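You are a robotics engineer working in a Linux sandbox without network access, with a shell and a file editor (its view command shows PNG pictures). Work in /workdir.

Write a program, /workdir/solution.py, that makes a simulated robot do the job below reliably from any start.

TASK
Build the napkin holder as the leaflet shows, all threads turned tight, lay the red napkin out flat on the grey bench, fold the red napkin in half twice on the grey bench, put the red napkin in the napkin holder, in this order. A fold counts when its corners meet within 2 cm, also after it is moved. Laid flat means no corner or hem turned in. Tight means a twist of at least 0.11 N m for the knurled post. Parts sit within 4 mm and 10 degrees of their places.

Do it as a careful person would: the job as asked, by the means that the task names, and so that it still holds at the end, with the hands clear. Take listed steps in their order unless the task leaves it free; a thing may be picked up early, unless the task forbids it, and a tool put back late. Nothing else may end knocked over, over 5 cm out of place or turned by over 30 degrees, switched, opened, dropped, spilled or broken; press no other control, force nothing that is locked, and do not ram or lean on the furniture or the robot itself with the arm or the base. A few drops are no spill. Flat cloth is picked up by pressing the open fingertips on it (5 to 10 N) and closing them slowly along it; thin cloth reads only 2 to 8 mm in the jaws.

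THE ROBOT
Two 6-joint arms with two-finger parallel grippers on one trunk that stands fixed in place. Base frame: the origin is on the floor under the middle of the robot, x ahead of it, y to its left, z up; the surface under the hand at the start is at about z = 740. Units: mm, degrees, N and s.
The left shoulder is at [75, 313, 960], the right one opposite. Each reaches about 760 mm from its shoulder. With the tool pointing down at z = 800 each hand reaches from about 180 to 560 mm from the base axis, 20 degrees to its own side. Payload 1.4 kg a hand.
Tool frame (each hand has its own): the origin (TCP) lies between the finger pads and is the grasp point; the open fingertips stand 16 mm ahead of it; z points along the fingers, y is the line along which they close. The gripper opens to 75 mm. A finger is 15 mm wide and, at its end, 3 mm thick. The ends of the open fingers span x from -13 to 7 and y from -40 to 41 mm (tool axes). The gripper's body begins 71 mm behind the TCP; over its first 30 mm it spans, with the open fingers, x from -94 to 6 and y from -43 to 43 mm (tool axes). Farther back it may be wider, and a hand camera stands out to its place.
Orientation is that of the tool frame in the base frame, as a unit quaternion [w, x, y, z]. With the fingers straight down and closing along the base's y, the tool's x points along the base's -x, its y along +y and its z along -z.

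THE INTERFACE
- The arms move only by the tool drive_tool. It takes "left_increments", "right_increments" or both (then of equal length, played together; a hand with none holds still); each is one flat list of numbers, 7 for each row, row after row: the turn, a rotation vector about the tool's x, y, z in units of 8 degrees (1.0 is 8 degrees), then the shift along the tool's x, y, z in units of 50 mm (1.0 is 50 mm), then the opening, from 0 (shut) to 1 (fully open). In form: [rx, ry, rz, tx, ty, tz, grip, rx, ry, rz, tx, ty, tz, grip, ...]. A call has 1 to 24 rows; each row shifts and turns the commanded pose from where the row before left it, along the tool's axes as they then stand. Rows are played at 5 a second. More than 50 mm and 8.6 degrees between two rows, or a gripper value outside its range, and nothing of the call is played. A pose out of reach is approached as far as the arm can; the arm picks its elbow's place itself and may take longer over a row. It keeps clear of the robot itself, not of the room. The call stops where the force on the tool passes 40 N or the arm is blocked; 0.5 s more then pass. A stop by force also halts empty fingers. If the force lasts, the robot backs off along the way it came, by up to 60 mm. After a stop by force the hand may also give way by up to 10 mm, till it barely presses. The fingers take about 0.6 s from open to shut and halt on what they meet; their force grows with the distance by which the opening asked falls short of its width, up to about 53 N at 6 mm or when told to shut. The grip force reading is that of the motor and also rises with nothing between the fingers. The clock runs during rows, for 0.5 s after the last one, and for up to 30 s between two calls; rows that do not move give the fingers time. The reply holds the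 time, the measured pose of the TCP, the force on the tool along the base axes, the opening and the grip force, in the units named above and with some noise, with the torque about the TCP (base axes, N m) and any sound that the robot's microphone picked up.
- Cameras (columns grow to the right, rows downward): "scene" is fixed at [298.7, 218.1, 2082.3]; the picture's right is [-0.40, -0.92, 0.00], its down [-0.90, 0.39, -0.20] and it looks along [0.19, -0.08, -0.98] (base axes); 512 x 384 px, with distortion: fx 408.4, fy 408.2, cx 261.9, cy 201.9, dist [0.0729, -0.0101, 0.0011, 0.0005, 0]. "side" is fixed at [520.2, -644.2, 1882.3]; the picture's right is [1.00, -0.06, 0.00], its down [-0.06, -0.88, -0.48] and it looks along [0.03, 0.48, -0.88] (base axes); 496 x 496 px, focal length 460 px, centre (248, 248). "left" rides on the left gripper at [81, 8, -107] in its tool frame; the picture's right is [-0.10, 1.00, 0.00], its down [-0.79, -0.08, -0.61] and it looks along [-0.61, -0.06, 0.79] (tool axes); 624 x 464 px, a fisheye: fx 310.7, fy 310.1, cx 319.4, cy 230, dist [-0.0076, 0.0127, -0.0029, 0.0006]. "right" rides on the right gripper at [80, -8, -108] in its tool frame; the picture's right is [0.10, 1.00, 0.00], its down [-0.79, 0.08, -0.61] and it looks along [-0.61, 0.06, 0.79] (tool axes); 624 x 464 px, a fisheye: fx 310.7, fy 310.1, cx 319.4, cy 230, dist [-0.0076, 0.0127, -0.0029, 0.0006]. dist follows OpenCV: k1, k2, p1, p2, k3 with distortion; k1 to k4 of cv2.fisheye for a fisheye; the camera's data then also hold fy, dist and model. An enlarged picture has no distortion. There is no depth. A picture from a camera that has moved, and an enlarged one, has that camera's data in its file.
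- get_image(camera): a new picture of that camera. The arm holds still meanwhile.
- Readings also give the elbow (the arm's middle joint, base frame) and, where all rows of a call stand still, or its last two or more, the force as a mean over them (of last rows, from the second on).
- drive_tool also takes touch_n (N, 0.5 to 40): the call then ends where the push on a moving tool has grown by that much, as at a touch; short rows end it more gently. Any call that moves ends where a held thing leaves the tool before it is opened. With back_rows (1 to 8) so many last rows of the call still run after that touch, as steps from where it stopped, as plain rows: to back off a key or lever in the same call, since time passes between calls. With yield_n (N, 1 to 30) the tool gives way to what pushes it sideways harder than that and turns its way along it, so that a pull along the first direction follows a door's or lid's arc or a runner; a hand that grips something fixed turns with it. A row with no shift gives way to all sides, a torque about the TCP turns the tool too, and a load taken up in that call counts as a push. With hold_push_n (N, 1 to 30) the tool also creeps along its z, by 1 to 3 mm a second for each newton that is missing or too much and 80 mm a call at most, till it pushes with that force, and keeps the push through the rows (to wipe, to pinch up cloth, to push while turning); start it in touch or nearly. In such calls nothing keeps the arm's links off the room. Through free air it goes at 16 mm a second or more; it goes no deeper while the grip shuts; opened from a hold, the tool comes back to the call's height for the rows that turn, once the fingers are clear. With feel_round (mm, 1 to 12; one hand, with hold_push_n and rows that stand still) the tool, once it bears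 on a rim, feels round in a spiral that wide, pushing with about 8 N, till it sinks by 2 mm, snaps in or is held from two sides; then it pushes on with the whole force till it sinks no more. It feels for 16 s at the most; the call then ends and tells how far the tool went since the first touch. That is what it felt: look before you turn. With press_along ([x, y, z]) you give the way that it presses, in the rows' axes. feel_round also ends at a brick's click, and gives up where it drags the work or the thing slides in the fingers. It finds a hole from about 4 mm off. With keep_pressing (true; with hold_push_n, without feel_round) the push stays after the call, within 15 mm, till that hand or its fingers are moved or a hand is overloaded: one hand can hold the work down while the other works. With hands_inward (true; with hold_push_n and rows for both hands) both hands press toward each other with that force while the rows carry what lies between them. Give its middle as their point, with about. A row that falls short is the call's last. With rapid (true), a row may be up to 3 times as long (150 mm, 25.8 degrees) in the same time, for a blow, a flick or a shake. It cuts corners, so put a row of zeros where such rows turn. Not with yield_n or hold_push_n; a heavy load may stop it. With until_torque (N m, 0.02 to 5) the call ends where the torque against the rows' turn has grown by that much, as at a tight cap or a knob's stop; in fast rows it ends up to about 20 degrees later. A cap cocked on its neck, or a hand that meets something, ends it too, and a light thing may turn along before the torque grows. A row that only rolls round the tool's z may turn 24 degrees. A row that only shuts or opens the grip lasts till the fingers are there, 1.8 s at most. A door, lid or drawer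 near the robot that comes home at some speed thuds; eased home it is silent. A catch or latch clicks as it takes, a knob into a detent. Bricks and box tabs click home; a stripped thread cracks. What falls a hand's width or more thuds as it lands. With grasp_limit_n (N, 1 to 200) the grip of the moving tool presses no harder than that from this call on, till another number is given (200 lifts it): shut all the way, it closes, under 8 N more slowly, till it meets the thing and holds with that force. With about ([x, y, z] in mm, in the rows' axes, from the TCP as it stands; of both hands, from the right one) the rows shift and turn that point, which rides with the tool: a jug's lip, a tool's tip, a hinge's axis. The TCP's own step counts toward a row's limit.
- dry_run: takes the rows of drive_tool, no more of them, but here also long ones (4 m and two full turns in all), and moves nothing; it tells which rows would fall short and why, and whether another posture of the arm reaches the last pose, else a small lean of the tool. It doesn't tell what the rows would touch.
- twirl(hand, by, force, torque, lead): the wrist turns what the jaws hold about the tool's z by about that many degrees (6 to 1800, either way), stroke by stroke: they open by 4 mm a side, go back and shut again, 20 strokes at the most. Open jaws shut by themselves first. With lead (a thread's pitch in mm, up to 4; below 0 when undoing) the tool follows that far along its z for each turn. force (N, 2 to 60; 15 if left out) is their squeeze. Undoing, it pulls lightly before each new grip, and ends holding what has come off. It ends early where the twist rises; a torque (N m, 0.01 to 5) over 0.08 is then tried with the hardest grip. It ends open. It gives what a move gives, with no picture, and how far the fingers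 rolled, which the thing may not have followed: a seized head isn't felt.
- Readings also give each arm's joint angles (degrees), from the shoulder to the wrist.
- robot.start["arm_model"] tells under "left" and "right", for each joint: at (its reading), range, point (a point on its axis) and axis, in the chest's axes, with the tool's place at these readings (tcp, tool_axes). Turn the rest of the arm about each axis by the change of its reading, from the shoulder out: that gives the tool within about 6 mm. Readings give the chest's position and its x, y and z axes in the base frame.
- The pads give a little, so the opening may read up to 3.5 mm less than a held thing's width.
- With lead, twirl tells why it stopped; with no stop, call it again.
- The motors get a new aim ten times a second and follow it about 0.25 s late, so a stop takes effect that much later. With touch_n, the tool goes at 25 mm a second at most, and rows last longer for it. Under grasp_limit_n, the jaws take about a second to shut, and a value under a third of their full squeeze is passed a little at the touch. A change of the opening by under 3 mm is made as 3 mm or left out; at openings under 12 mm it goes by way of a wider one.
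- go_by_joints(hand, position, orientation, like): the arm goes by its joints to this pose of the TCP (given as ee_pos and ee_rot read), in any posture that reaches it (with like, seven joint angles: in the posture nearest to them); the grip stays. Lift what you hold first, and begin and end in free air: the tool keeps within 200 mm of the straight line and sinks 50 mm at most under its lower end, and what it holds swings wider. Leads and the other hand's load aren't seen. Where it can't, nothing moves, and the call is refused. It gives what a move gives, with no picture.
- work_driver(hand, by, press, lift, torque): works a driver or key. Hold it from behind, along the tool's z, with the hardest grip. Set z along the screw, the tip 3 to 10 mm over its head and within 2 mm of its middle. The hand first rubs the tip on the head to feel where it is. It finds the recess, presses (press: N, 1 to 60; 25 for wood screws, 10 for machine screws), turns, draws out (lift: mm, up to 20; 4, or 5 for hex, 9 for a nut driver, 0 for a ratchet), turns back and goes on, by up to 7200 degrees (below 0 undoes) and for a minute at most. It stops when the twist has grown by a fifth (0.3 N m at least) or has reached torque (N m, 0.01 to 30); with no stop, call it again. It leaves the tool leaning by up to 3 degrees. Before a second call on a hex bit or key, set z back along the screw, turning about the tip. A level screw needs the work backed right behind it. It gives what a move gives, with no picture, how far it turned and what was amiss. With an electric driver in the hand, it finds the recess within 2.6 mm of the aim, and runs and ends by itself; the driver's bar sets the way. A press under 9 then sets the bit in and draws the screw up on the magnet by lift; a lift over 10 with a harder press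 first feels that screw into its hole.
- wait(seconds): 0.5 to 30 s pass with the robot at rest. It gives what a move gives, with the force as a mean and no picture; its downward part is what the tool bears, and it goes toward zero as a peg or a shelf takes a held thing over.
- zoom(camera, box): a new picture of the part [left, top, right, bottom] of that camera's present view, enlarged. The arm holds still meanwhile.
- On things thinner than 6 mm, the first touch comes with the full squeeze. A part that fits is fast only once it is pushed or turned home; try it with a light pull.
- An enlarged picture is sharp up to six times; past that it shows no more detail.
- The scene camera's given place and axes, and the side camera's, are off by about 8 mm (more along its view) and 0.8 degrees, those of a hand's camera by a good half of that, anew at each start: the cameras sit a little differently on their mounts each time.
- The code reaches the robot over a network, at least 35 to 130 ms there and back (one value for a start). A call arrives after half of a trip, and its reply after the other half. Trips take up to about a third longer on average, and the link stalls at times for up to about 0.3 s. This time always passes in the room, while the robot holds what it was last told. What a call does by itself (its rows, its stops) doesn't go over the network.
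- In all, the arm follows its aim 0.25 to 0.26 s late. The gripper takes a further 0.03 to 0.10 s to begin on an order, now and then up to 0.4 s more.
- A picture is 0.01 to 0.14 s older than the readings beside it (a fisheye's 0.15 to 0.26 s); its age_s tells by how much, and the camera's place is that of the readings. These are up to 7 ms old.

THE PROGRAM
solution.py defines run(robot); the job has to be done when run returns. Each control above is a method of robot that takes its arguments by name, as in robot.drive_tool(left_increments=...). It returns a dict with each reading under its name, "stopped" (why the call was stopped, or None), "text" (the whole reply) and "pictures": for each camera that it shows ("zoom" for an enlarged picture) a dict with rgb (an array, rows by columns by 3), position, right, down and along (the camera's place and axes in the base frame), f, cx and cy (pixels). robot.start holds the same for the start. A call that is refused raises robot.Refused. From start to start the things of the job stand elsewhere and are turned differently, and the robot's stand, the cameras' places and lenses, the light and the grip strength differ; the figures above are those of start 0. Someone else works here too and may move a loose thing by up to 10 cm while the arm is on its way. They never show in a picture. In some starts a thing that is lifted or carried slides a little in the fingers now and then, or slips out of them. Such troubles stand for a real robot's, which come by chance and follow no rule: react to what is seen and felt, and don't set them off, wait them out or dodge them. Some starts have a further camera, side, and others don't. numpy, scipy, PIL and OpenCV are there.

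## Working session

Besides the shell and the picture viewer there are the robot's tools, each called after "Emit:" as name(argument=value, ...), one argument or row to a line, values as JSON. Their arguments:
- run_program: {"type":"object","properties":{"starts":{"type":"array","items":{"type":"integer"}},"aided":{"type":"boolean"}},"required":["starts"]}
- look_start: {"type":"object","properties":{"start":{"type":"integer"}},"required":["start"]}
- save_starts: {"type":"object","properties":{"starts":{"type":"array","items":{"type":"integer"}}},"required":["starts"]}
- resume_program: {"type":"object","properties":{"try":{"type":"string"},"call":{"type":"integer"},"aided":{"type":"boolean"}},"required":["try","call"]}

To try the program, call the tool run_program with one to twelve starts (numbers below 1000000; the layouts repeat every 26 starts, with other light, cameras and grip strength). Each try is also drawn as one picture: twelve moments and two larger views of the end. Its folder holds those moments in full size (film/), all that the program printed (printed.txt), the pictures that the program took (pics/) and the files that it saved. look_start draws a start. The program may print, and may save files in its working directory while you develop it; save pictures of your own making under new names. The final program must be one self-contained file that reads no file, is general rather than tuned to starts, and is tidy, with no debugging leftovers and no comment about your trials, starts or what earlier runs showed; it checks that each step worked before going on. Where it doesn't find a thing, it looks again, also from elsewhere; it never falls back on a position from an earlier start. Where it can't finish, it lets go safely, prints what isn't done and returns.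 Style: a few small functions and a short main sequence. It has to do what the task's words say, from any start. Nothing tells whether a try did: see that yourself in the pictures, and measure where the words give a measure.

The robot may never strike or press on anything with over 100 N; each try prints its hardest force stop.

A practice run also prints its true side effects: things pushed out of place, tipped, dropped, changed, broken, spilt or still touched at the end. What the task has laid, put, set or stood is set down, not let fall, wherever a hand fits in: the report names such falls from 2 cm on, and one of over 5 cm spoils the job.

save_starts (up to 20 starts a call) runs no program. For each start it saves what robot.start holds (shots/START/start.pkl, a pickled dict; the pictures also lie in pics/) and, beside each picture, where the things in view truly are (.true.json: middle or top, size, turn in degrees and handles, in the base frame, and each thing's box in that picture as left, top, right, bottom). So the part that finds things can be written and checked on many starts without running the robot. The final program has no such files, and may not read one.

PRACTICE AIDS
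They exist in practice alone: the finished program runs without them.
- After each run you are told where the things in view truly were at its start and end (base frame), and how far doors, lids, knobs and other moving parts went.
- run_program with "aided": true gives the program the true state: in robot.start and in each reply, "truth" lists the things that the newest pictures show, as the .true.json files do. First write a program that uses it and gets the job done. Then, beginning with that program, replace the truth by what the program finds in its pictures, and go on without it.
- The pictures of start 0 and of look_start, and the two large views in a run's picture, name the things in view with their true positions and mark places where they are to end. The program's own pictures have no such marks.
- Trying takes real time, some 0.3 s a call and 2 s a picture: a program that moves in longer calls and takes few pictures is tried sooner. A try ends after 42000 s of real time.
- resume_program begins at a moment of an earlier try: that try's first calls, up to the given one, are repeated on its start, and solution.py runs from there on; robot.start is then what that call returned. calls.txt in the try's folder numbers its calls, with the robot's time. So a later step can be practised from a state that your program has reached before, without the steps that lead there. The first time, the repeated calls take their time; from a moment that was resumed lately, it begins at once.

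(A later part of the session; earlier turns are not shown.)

View /workdir/a.png

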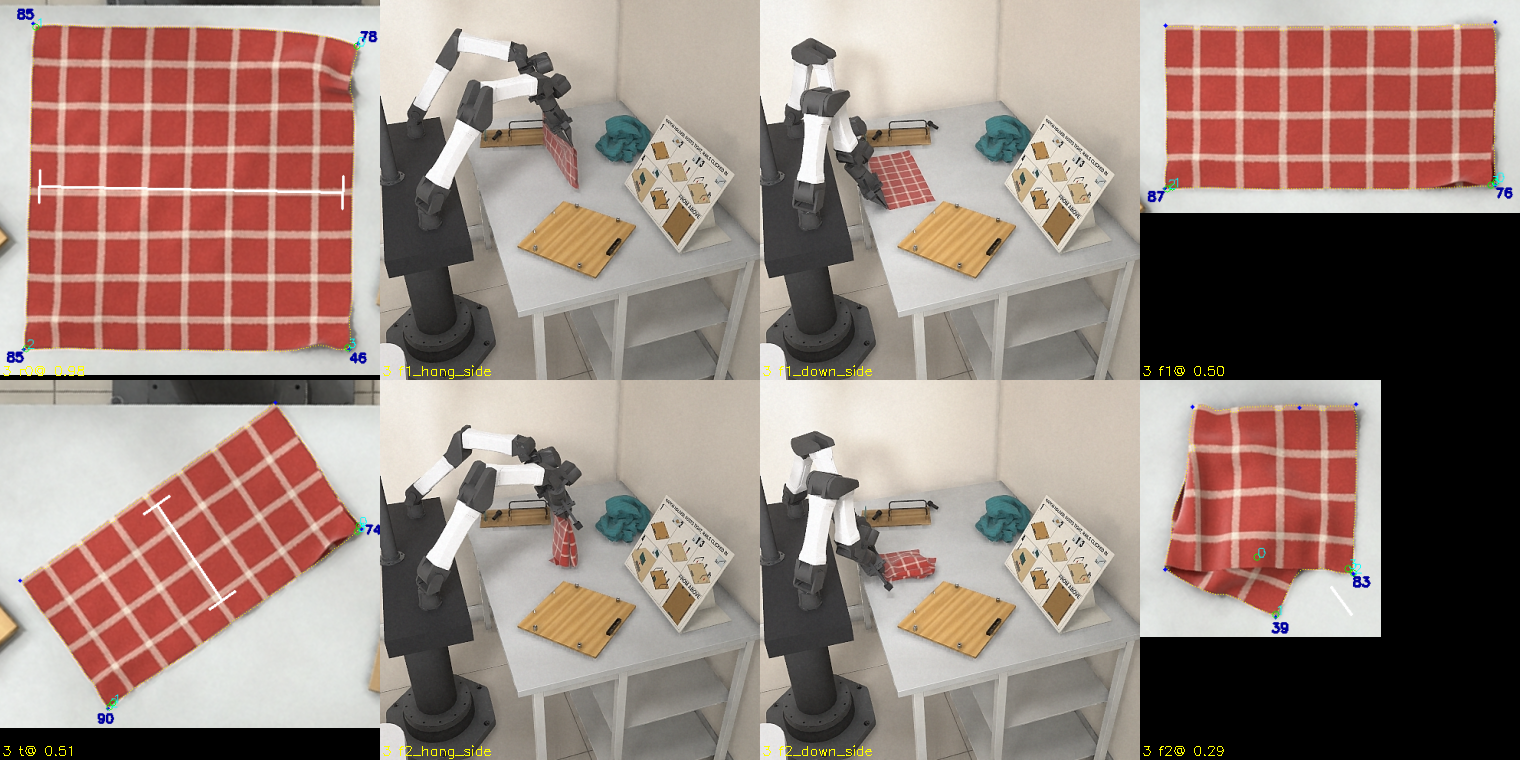

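```bash
cd /workdir && sed -i '1s/^/import os\n/' dev/vc.py && cat > dev/grid.py <<'E'
# grid.py "runs" names... : one row per try
from vc import *
def T(r,n,size=380):
    tile=np.zeros((290,size,3),np.uint8)
    if not os.path.exists(f'/workdir/runs/{r}/{n.rstrip("@")}.png'): return tile
    if n.endswith('@'): c=cl(r,n[:-1]); im=drawcloth(c,c.tc,1,28)
    else: im=np.array(Image.open(f'/workdir/runs/{r}/{n}.png').convert('RGB'))
    if 'side' in n: im=im[90:330,110:414]
    k=min(size/im.shape[1],290/im.shape[0],1.3); im=cv2.resize(im,None,fx=k,fy=k,interpolation=cv2.INTER_AREA)[:290,:size]; tile[:im.shape[0],:im.shape[1]]=im
    cv2.putText(tile,f'{r} {n}',(2,285),0,.5,(255,255,0),1); return tile
save('/workdir/a.png',np.vstack([np.hstack([T(r,n) for n in sys.argv[2:]]) for r in sys.argv[1].split()]))
E
./py dev/grid.py "066_start3 068_start3 069_start3" f2_pinch_left f2_up_left f2_hang_side f2@
```

```text
(no output)
```

View /workdir/a.png

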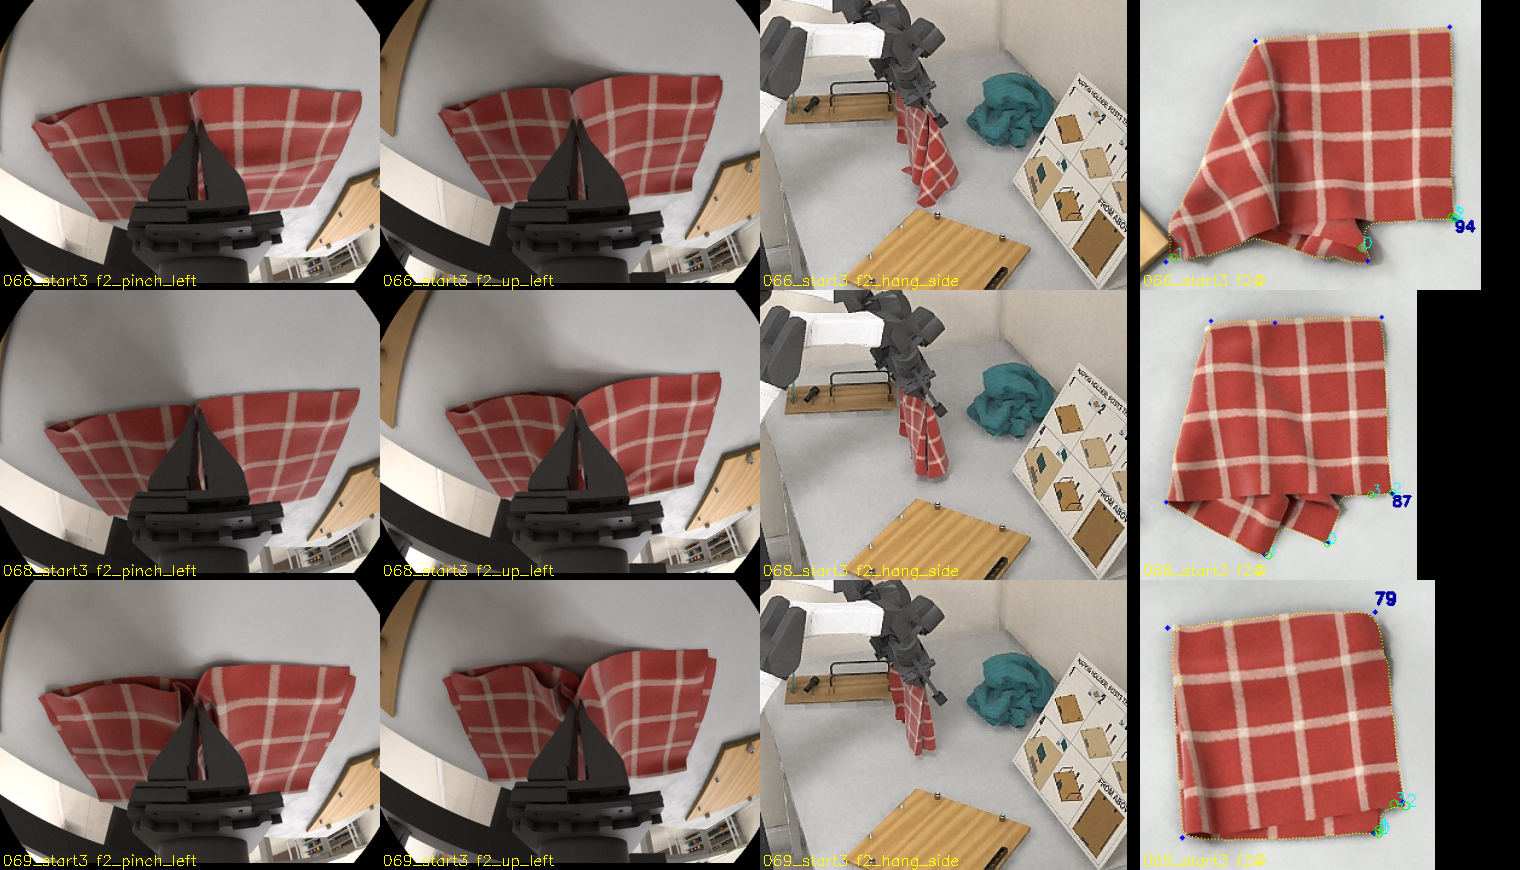

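```bash
cd /workdir && ./py - <<'E'
from sub import sub
sub('tests/twolab2.py','VAR = [(42, 22, None), (42, 12, 0), (42, 12, 25), (56, 22, None), (42, 20, 25), (42, 12, 45)]','VAR = [(66, 12, 25), (56, 12, 25), (56, 12, 45), (66, 12, 45), (56, 20, 35), (60, 7, 35)]')
sub('tests/twolab2.py','press2(rig, [rig.right], 42, 12)','press2(rig, [rig.right], w, 12)')
sub('tests/twolab2.py','off_middle(h, cloth, p, 20)','off_middle(h, cloth, p, w / 2)')
sub('tests/twolab2.py','mark(c, d); d.play(c)','mark(c, d); d.width -= 4; d.play(c)')
E
python3 build.py tests/cloth_common.py tests/twolab2.py
```

```text
(no output)
```

Emit:
resume_program(
  try="064_start3",
  call=106,
  aided=true,
)

```text
start 3: the program ran to its end; ended at 243 s after 42 calls; force stops 0; side effects: none; picture: runs/070_start3/film.png
truly, at the start (base frame, mm): napkin holder middle [508.0, -368.0, 752.0], turned 42.0 degrees; name plate middle [340.0, 391.0, 769.0], turned -103.0 degrees; wire rail middle [527.0, 383.0, 778.0], turned -103.0 degrees; knurled post middle [647.0, 407.0, 751.0], turned 43.0 degrees; wire rail middle [510.0, 315.0, 778.0], turned -103.0 degrees; knurled post middle [386.0, 378.0, 760.0], turned -58.0 degrees; red napkin middle [506.0, -6.0, 759.0], its own corners [[539.0, 16.0, 741.0], [593.0, -76.0, 742.0], [491.0, -103.0, 741.0], [377.0, 105.0, 741.0]], 24% lying open; grey bench top [648.0, -20.0, 740.0], turned -90.0 degrees; napkin holder top [508.0, -368.0, 752.0], turned 42.0 degrees; rail board middle [465.0, 361.0, 755.0], turned -103.0 degrees
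truly, at the end (base frame, mm): napkin holder middle [508.0, -368.0, 752.0], turned 42.0 degrees; name plate middle [340.0, 391.0, 769.0], turned -103.0 degrees; wire rail middle [527.0, 383.0, 778.0], turned -103.0 degrees; knurled post middle [647.0, 407.0, 751.0], turned 43.0 degrees; wire rail middle [510.0, 315.0, 778.0], turned -103.0 degrees; knurled post middle [386.0, 378.0, 760.0], turned -58.0 degrees; red napkin middle [418.0, -37.0, 747.0], its own corners [[515.0, -42.0, 741.0], [545.0, -109.0, 750.0], [495.0, 60.0, 741.0], [467.0, 102.0, 741.0]], 34% lying open; grey bench top [648.0, -20.0, 740.0], turned -90.0 degrees; napkin holder top [508.0, -368.0, 752.0], turned 42.0 degrees; rail board middle [465.0, 361.0, 755.0], turned -103.0 degrees
variant 56 20 35
  first [7. 8. 1. 0.]
  draw [ 26.  34. -10. -15.] [10.2, 2.0] [array([-6.7, 25.3]), array([ 8.4, 19.3])]
f2 225 [232. 280.] [[193, -43, -1], [223, -110, 8], [173, 59, -1], [145, 101, -1]]
```

Emit:
resume_program(
  try="064_start3",
  call=106,
  aided=true,
)

```text
start 3: the program ran to its end; ended at 251 s after 42 calls; force stops 0; side effects: none; picture: runs/071_start3/film.png
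truly, at the start (base frame, mm): napkin holder middle [508.0, -368.0, 752.0], turned 42.0 degrees; name plate middle [340.0, 391.0, 769.0], turned -103.0 degrees; wire rail middle [527.0, 383.0, 778.0], turned -103.0 degrees; knurled post middle [647.0, 407.0, 751.0], turned 43.0 degrees; wire rail middle [510.0, 315.0, 778.0], turned -103.0 degrees; knurled post middle [386.0, 378.0, 760.0], turned -58.0 degrees; red napkin middle [506.0, -6.0, 759.0], its own corners [[539.0, 16.0, 741.0], [593.0, -76.0, 742.0], [491.0, -103.0, 741.0], [377.0, 105.0, 741.0]], 24% lying open; grey bench top [648.0, -20.0, 740.0], turned -90.0 degrees; napkin holder top [508.0, -368.0, 752.0], turned 42.0 degrees; rail board middle [465.0, 361.0, 755.0], turned -103.0 degrees
truly, at the end (base frame, mm): napkin holder middle [508.0, -368.0, 752.0], turned 42.0 degrees; name plate middle [340.0, 391.0, 769.0], turned -103.0 degrees; wire rail middle [527.0, 383.0, 778.0], turned -103.0 degrees; knurled post middle [647.0, 407.0, 751.0], turned 43.0 degrees; wire rail middle [510.0, 315.0, 778.0], turned -103.0 degrees; knurled post middle [386.0, 378.0, 760.0], turned -58.0 degrees; red napkin middle [391.0, 1.0, 744.0], its own corners [[480.0, 89.0, 741.0], [481.0, 82.0, 743.0], [481.0, 86.0, 744.0], [445.0, 97.0, 741.0]], 24% lying open; grey bench top [648.0, -20.0, 740.0], turned -90.0 degrees; napkin holder top [508.0, -368.0, 752.0], turned 42.0 degrees; rail board middle [465.0, 361.0, 755.0], turned -103.0 degrees
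variant 60 7 35
  first [14. 13. -6. -6.]
  draw [ 36.  39. -31. -33.] [6.8, 2.4] [array([-5.4, 36.9]), array([ 2. , 27.2])]
f2 39 [193. 199.] [[158, 88, -1], [159, 81, 1], [159, 85, 2], [123, 96, -1]]
```

Emit:
resume_program(
  try="064_start3",
  call=106,
  aided=true,
)

```text
start 3: the program ran to its end; ended at 242 s after 42 calls; force stops 0; side effects: none; picture: runs/072_start3/film.png
truly, at the start (base frame, mm): napkin holder middle [508.0, -368.0, 752.0], turned 42.0 degrees; name plate middle [340.0, 391.0, 769.0], turned -103.0 degrees; wire rail middle [527.0, 383.0, 778.0], turned -103.0 degrees; knurled post middle [647.0, 407.0, 751.0], turned 43.0 degrees; wire rail middle [510.0, 315.0, 778.0], turned -103.0 degrees; knurled post middle [386.0, 378.0, 760.0], turned -58.0 degrees; red napkin middle [506.0, -6.0, 759.0], its own corners [[539.0, 16.0, 741.0], [593.0, -76.0, 742.0], [491.0, -103.0, 741.0], [377.0, 105.0, 741.0]], 24% lying open; grey bench top [648.0, -20.0, 740.0], turned -90.0 degrees; napkin holder top [508.0, -368.0, 752.0], turned 42.0 degrees; rail board middle [465.0, 361.0, 755.0], turned -103.0 degrees
truly, at the end (base frame, mm): napkin holder middle [508.0, -368.0, 752.0], turned 42.0 degrees; name plate middle [340.0, 391.0, 769.0], turned -103.0 degrees; wire rail middle [527.0, 383.0, 778.0], turned -103.0 degrees; knurled post middle [647.0, 407.0, 751.0], turned 43.0 degrees; wire rail middle [510.0, 315.0, 778.0], turned -103.0 degrees; knurled post middle [386.0, 378.0, 760.0], turned -58.0 degrees; red napkin middle [408.0, -13.0, 748.0], its own corners [[533.0, -45.0, 741.0], [502.0, -63.0, 749.0], [483.0, 91.0, 741.0], [449.0, 100.0, 741.0]], 26% lying open; grey bench top [648.0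, -20.0, 740.0], turned -90.0 degrees; napkin holder top [508.0, -368.0, 752.0], turned 42.0 degrees; rail board middle [465.0, 361.0, 755.0], turned -103.0 degrees
variant 66 12 25
  first [ 14.  14. -13. -14.]
  draw [ 36.  47. -34. -35.] [9.9, 2.7] [array([-6.5, 40.1]), array([ 6.1, 25.7])]
f2 172 [207. 232.] [[211, -46, -1], [180, -64, 7], [161, 90, -1], [127, 99, -1]]
```

Emit:
resume_program(
  try="064_start3",
  call=106,
  aided=true,
)

```text
start 3: the program ran to its end; ended at 246 s after 42 calls; force stops 0; side effects: none; picture: runs/073_start3/film.png
truly, at the start (base frame, mm): napkin holder middle [508.0, -368.0, 752.0], turned 42.0 degrees; name plate middle [340.0, 391.0, 769.0], turned -103.0 degrees; wire rail middle [527.0, 383.0, 778.0], turned -103.0 degrees; knurled post middle [647.0, 407.0, 751.0], turned 43.0 degrees; wire rail middle [510.0, 315.0, 778.0], turned -103.0 degrees; knurled post middle [386.0, 378.0, 760.0], turned -58.0 degrees; red napkin middle [506.0, -6.0, 759.0], its own corners [[539.0, 16.0, 741.0], [593.0, -76.0, 742.0], [491.0, -103.0, 741.0], [377.0, 105.0, 741.0]], 24% lying open; grey bench top [648.0, -20.0, 740.0], turned -90.0 degrees; napkin holder top [508.0, -368.0, 752.0], turned 42.0 degrees; rail board middle [465.0, 361.0, 755.0], turned -103.0 degrees
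truly, at the end (base frame, mm): napkin holder middle [508.0, -368.0, 752.0], turned 42.0 degrees; name plate middle [340.0, 391.0, 769.0], turned -103.0 degrees; wire rail middle [527.0, 383.0, 778.0], turned -103.0 degrees; knurled post middle [647.0, 407.0, 751.0], turned 43.0 degrees; wire rail middle [510.0, 315.0, 778.0], turned -103.0 degrees; knurled post middle [386.0, 378.0, 760.0], turned -58.0 degrees; red napkin middle [426.0, -26.0, 749.0], its own corners [[487.0, -14.0, 741.0], [559.0, -61.0, 742.0], [504.0, 73.0, 741.0], [482.0, 99.0, 741.0]], 32% lying open; grey bench top [648.0, -20.0, 740.0], turned -90.0 degrees; napkin holder top [508.0, -368.0, 752.0], turned 42.0 degrees; rail board middle [465.0, 361.0, 755.0], turned -103.0 degrees
variant 56 12 25
  first [9. 9. 6. 7.]
  draw [ 27.  33. -10. -13.] [10.9, 2.0] [array([-7.4, 23.5]), array([ 7. , 20.4])]
f2 178 [243. 257.] [[165, -15, -1], [237, -62, 0], [182, 72, -1], [160, 98, -1]]
```

```bash
cd /workdir; grep -h "hang\|down\|lift\|stopped" runs/07[0-3]_start3/log.txt | cut -c1-150; ./py dev/grid.py "070_start3 071_start3 072_start3 073_start3" f2_pre_left f2_pinch_left f2_hang_side f2@
```

```text
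   lift None [10.2, 2.0]
   hang [[240, -72, 3], [293, -98, -1], [260, 58, 32], [242, 85, 50]]
   down None [10.2, 2.0]
   down [[195, -42, 0], [227, -110, 8], [181, 58, -1], [148, 101, -1]]
   lift None [3.1, 2.4]
   hang [[240, 82, 41], [273, 79, 48], [274, 85, 49], [222, 81, 61]]
   down None [3.1, 2.4]
   down [[157, 91, -1], [158, 83, 1], [159, 87, 1], [122, 96, -1]]
   lift None [9.9, 2.7]
   hang [[231, -14, -1], [233, -29, -1], [255, 85, 45], [222, 96, 64]]
   down None [9.9, 2.7]
   down [[211, -46, 1], [180, -64, 8], [161, 90, -1], [127, 99, -1]]
   lift None [10.5, 2.0]
   hang [[204, -15, -1], [288, -86, 1], [263, 68, 31], [229, 85, 47]]
   down None [10.5, 2.0]
   down [[165, -15, -1], [236, -62, 0], [182, 71, -1], [160, 98, -1]]
```

View /workdir/a.png

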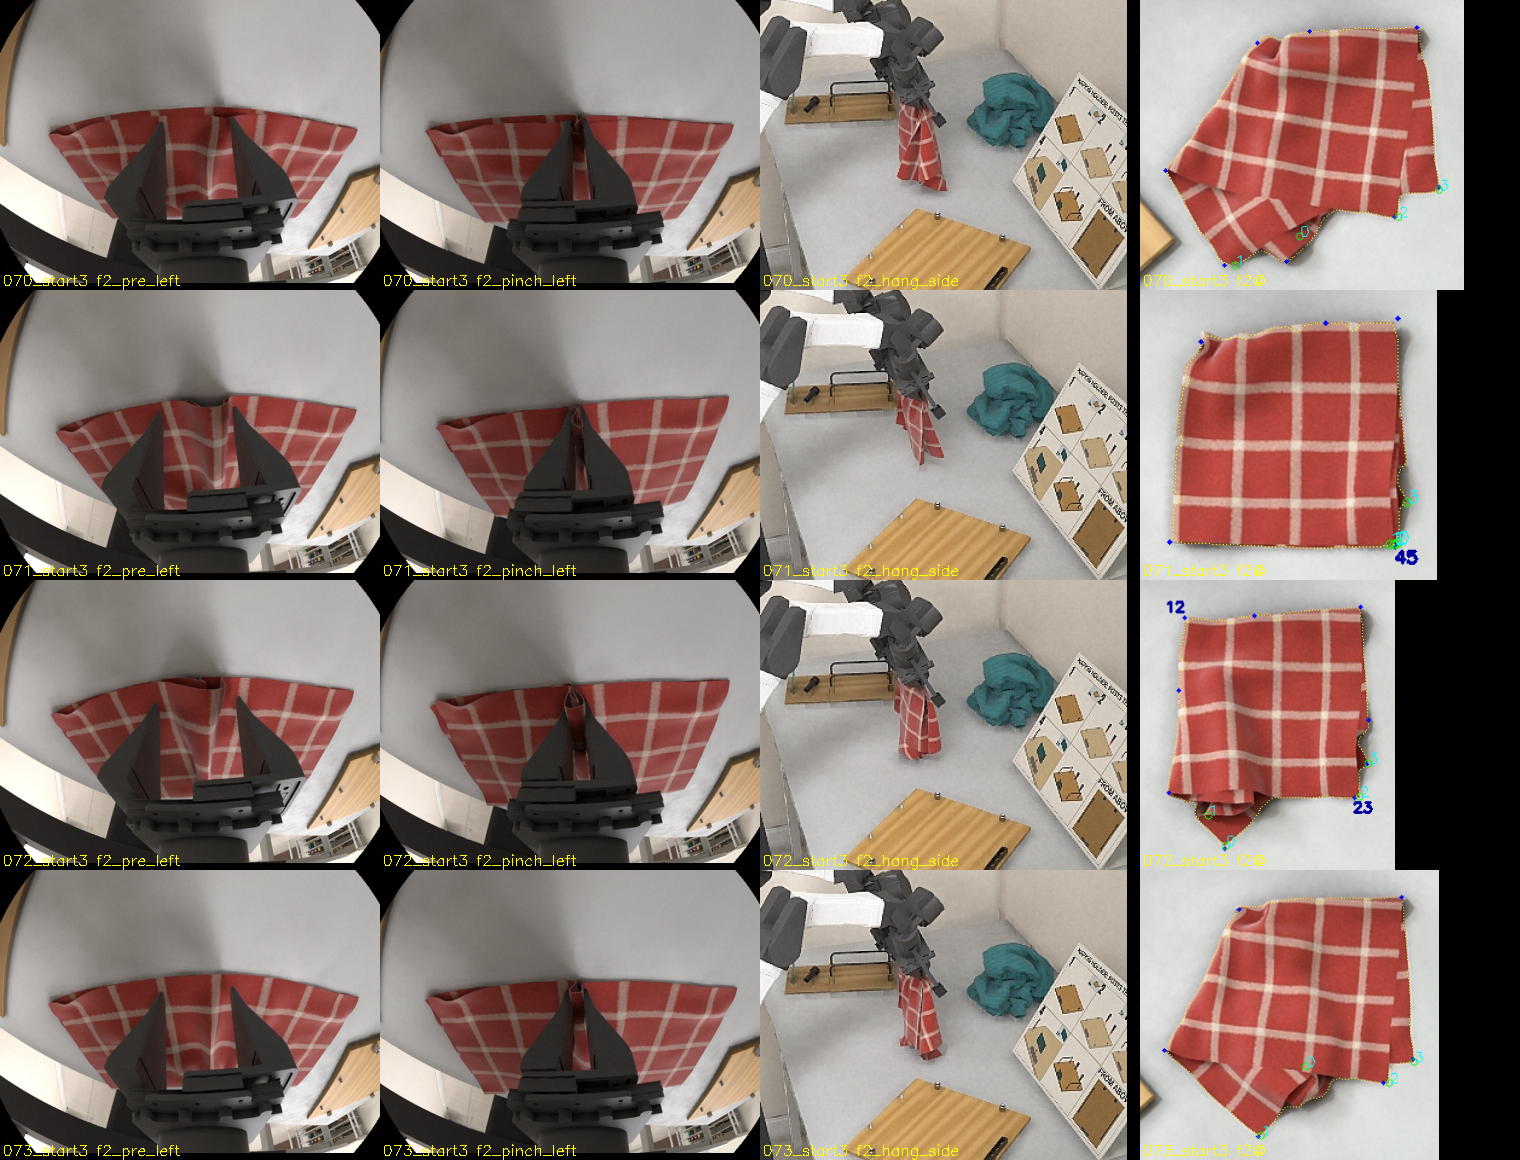

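```bash
cd /workdir && ./py - <<'E'
from vc import *
ims=[]
for r,n in (('072','f2_pre_left'),('072','f2_pinch_left'),('072','f2_up_left'),('071','f2_pre_left'),('071','f2_pinch_left'),('071','f2_up_left'),('068','f2_pinch_left'),('068','f2_up_left'),('069','f2_pinch_left')):
    im=np.array(Image.open(f'/workdir/runs/{r}_start3/{n}.png').convert('RGB'))[115:265,215:415]
    im=cv2.resize((255*(im/255.)**0.65).astype(np.uint8),None,fx=2.5,fy=2.5,interpolation=cv2.INTER_CUBIC); cv2.putText(im,r+n,(2,15),0,.5,(0,0,255),1); ims.append(im)
save('/workdir/a.png',np.vstack([np.hstack(ims[i:i+3]) for i in (0,3,6)]))
E
```

```text
(no output)
```

View /workdir/a.png

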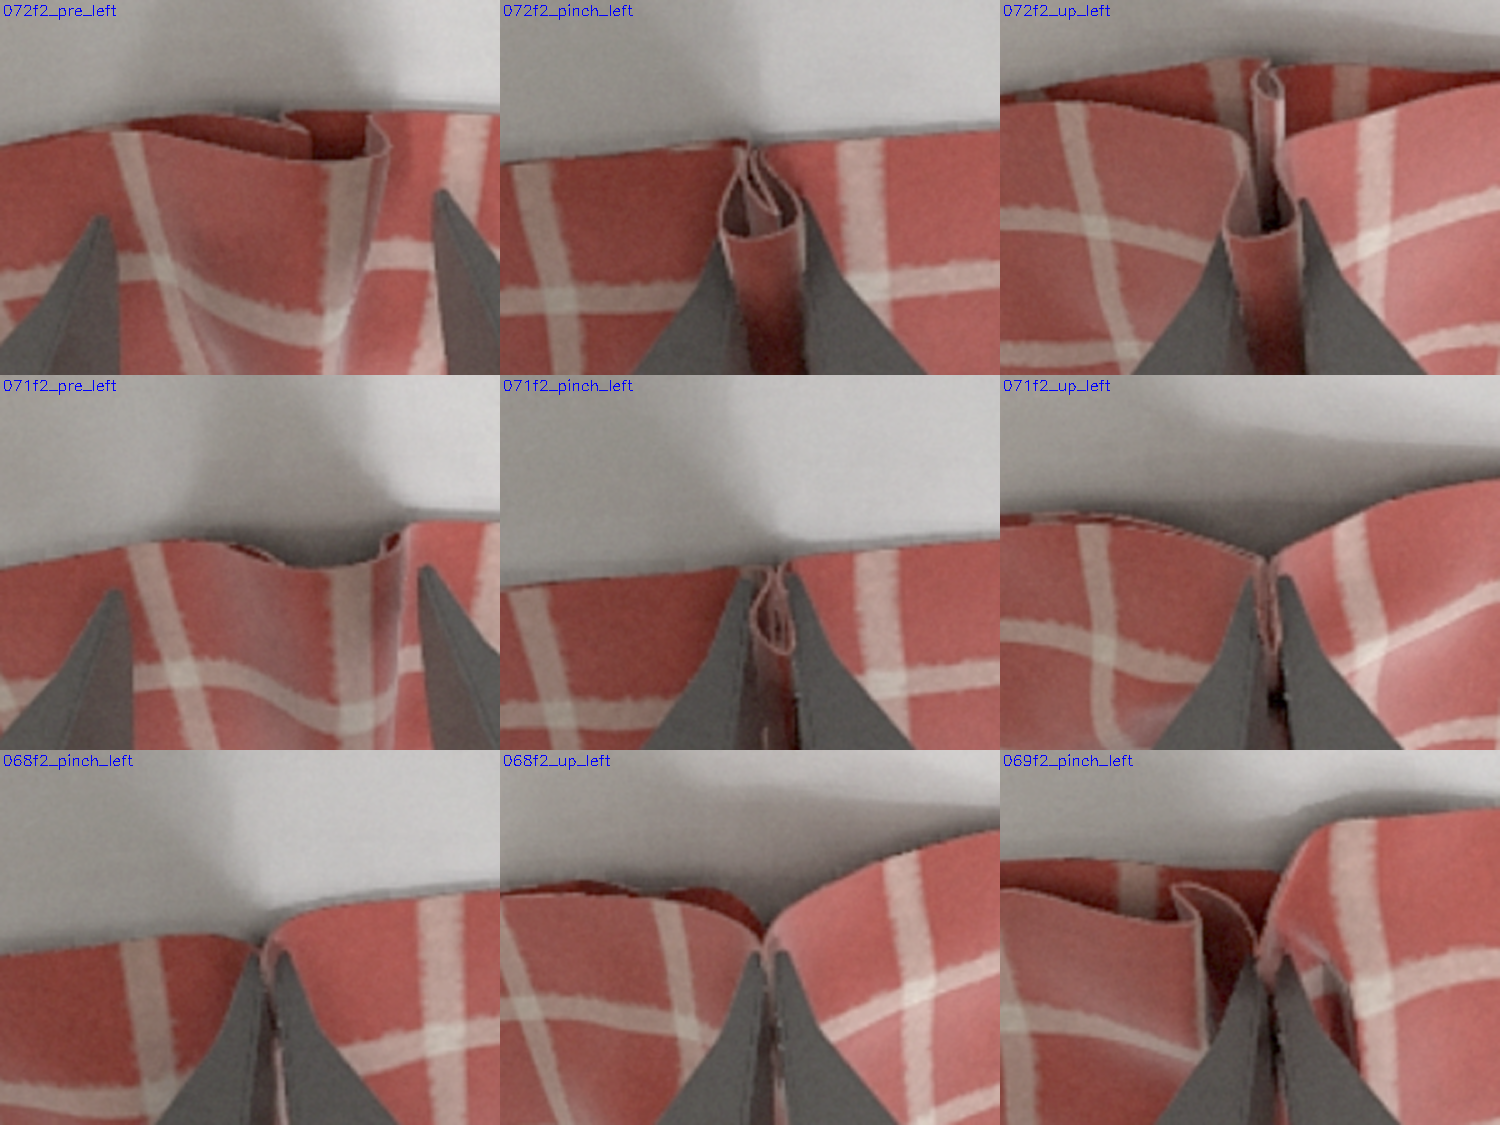

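```bash
cd /workdir && wc -l src/*.py tests/cloth_common.py tests/twolab2.py
```

```text
   235 src/a_geometry.py
   165 src/a_vision.py
    65 src/a_zshapes.py
   191 src/b_robot.py
   180 src/c_plan.py
   205 src/d_survey.py
   326 src/e_parts.py
   634 src/f_assemble.py
   122 src/g_cloth.py
   248 src/h_handling.py
   121 src/i_napkin.py
    60 tests/cloth_common.py
    34 tests/twolab2.py
  2586 total
```

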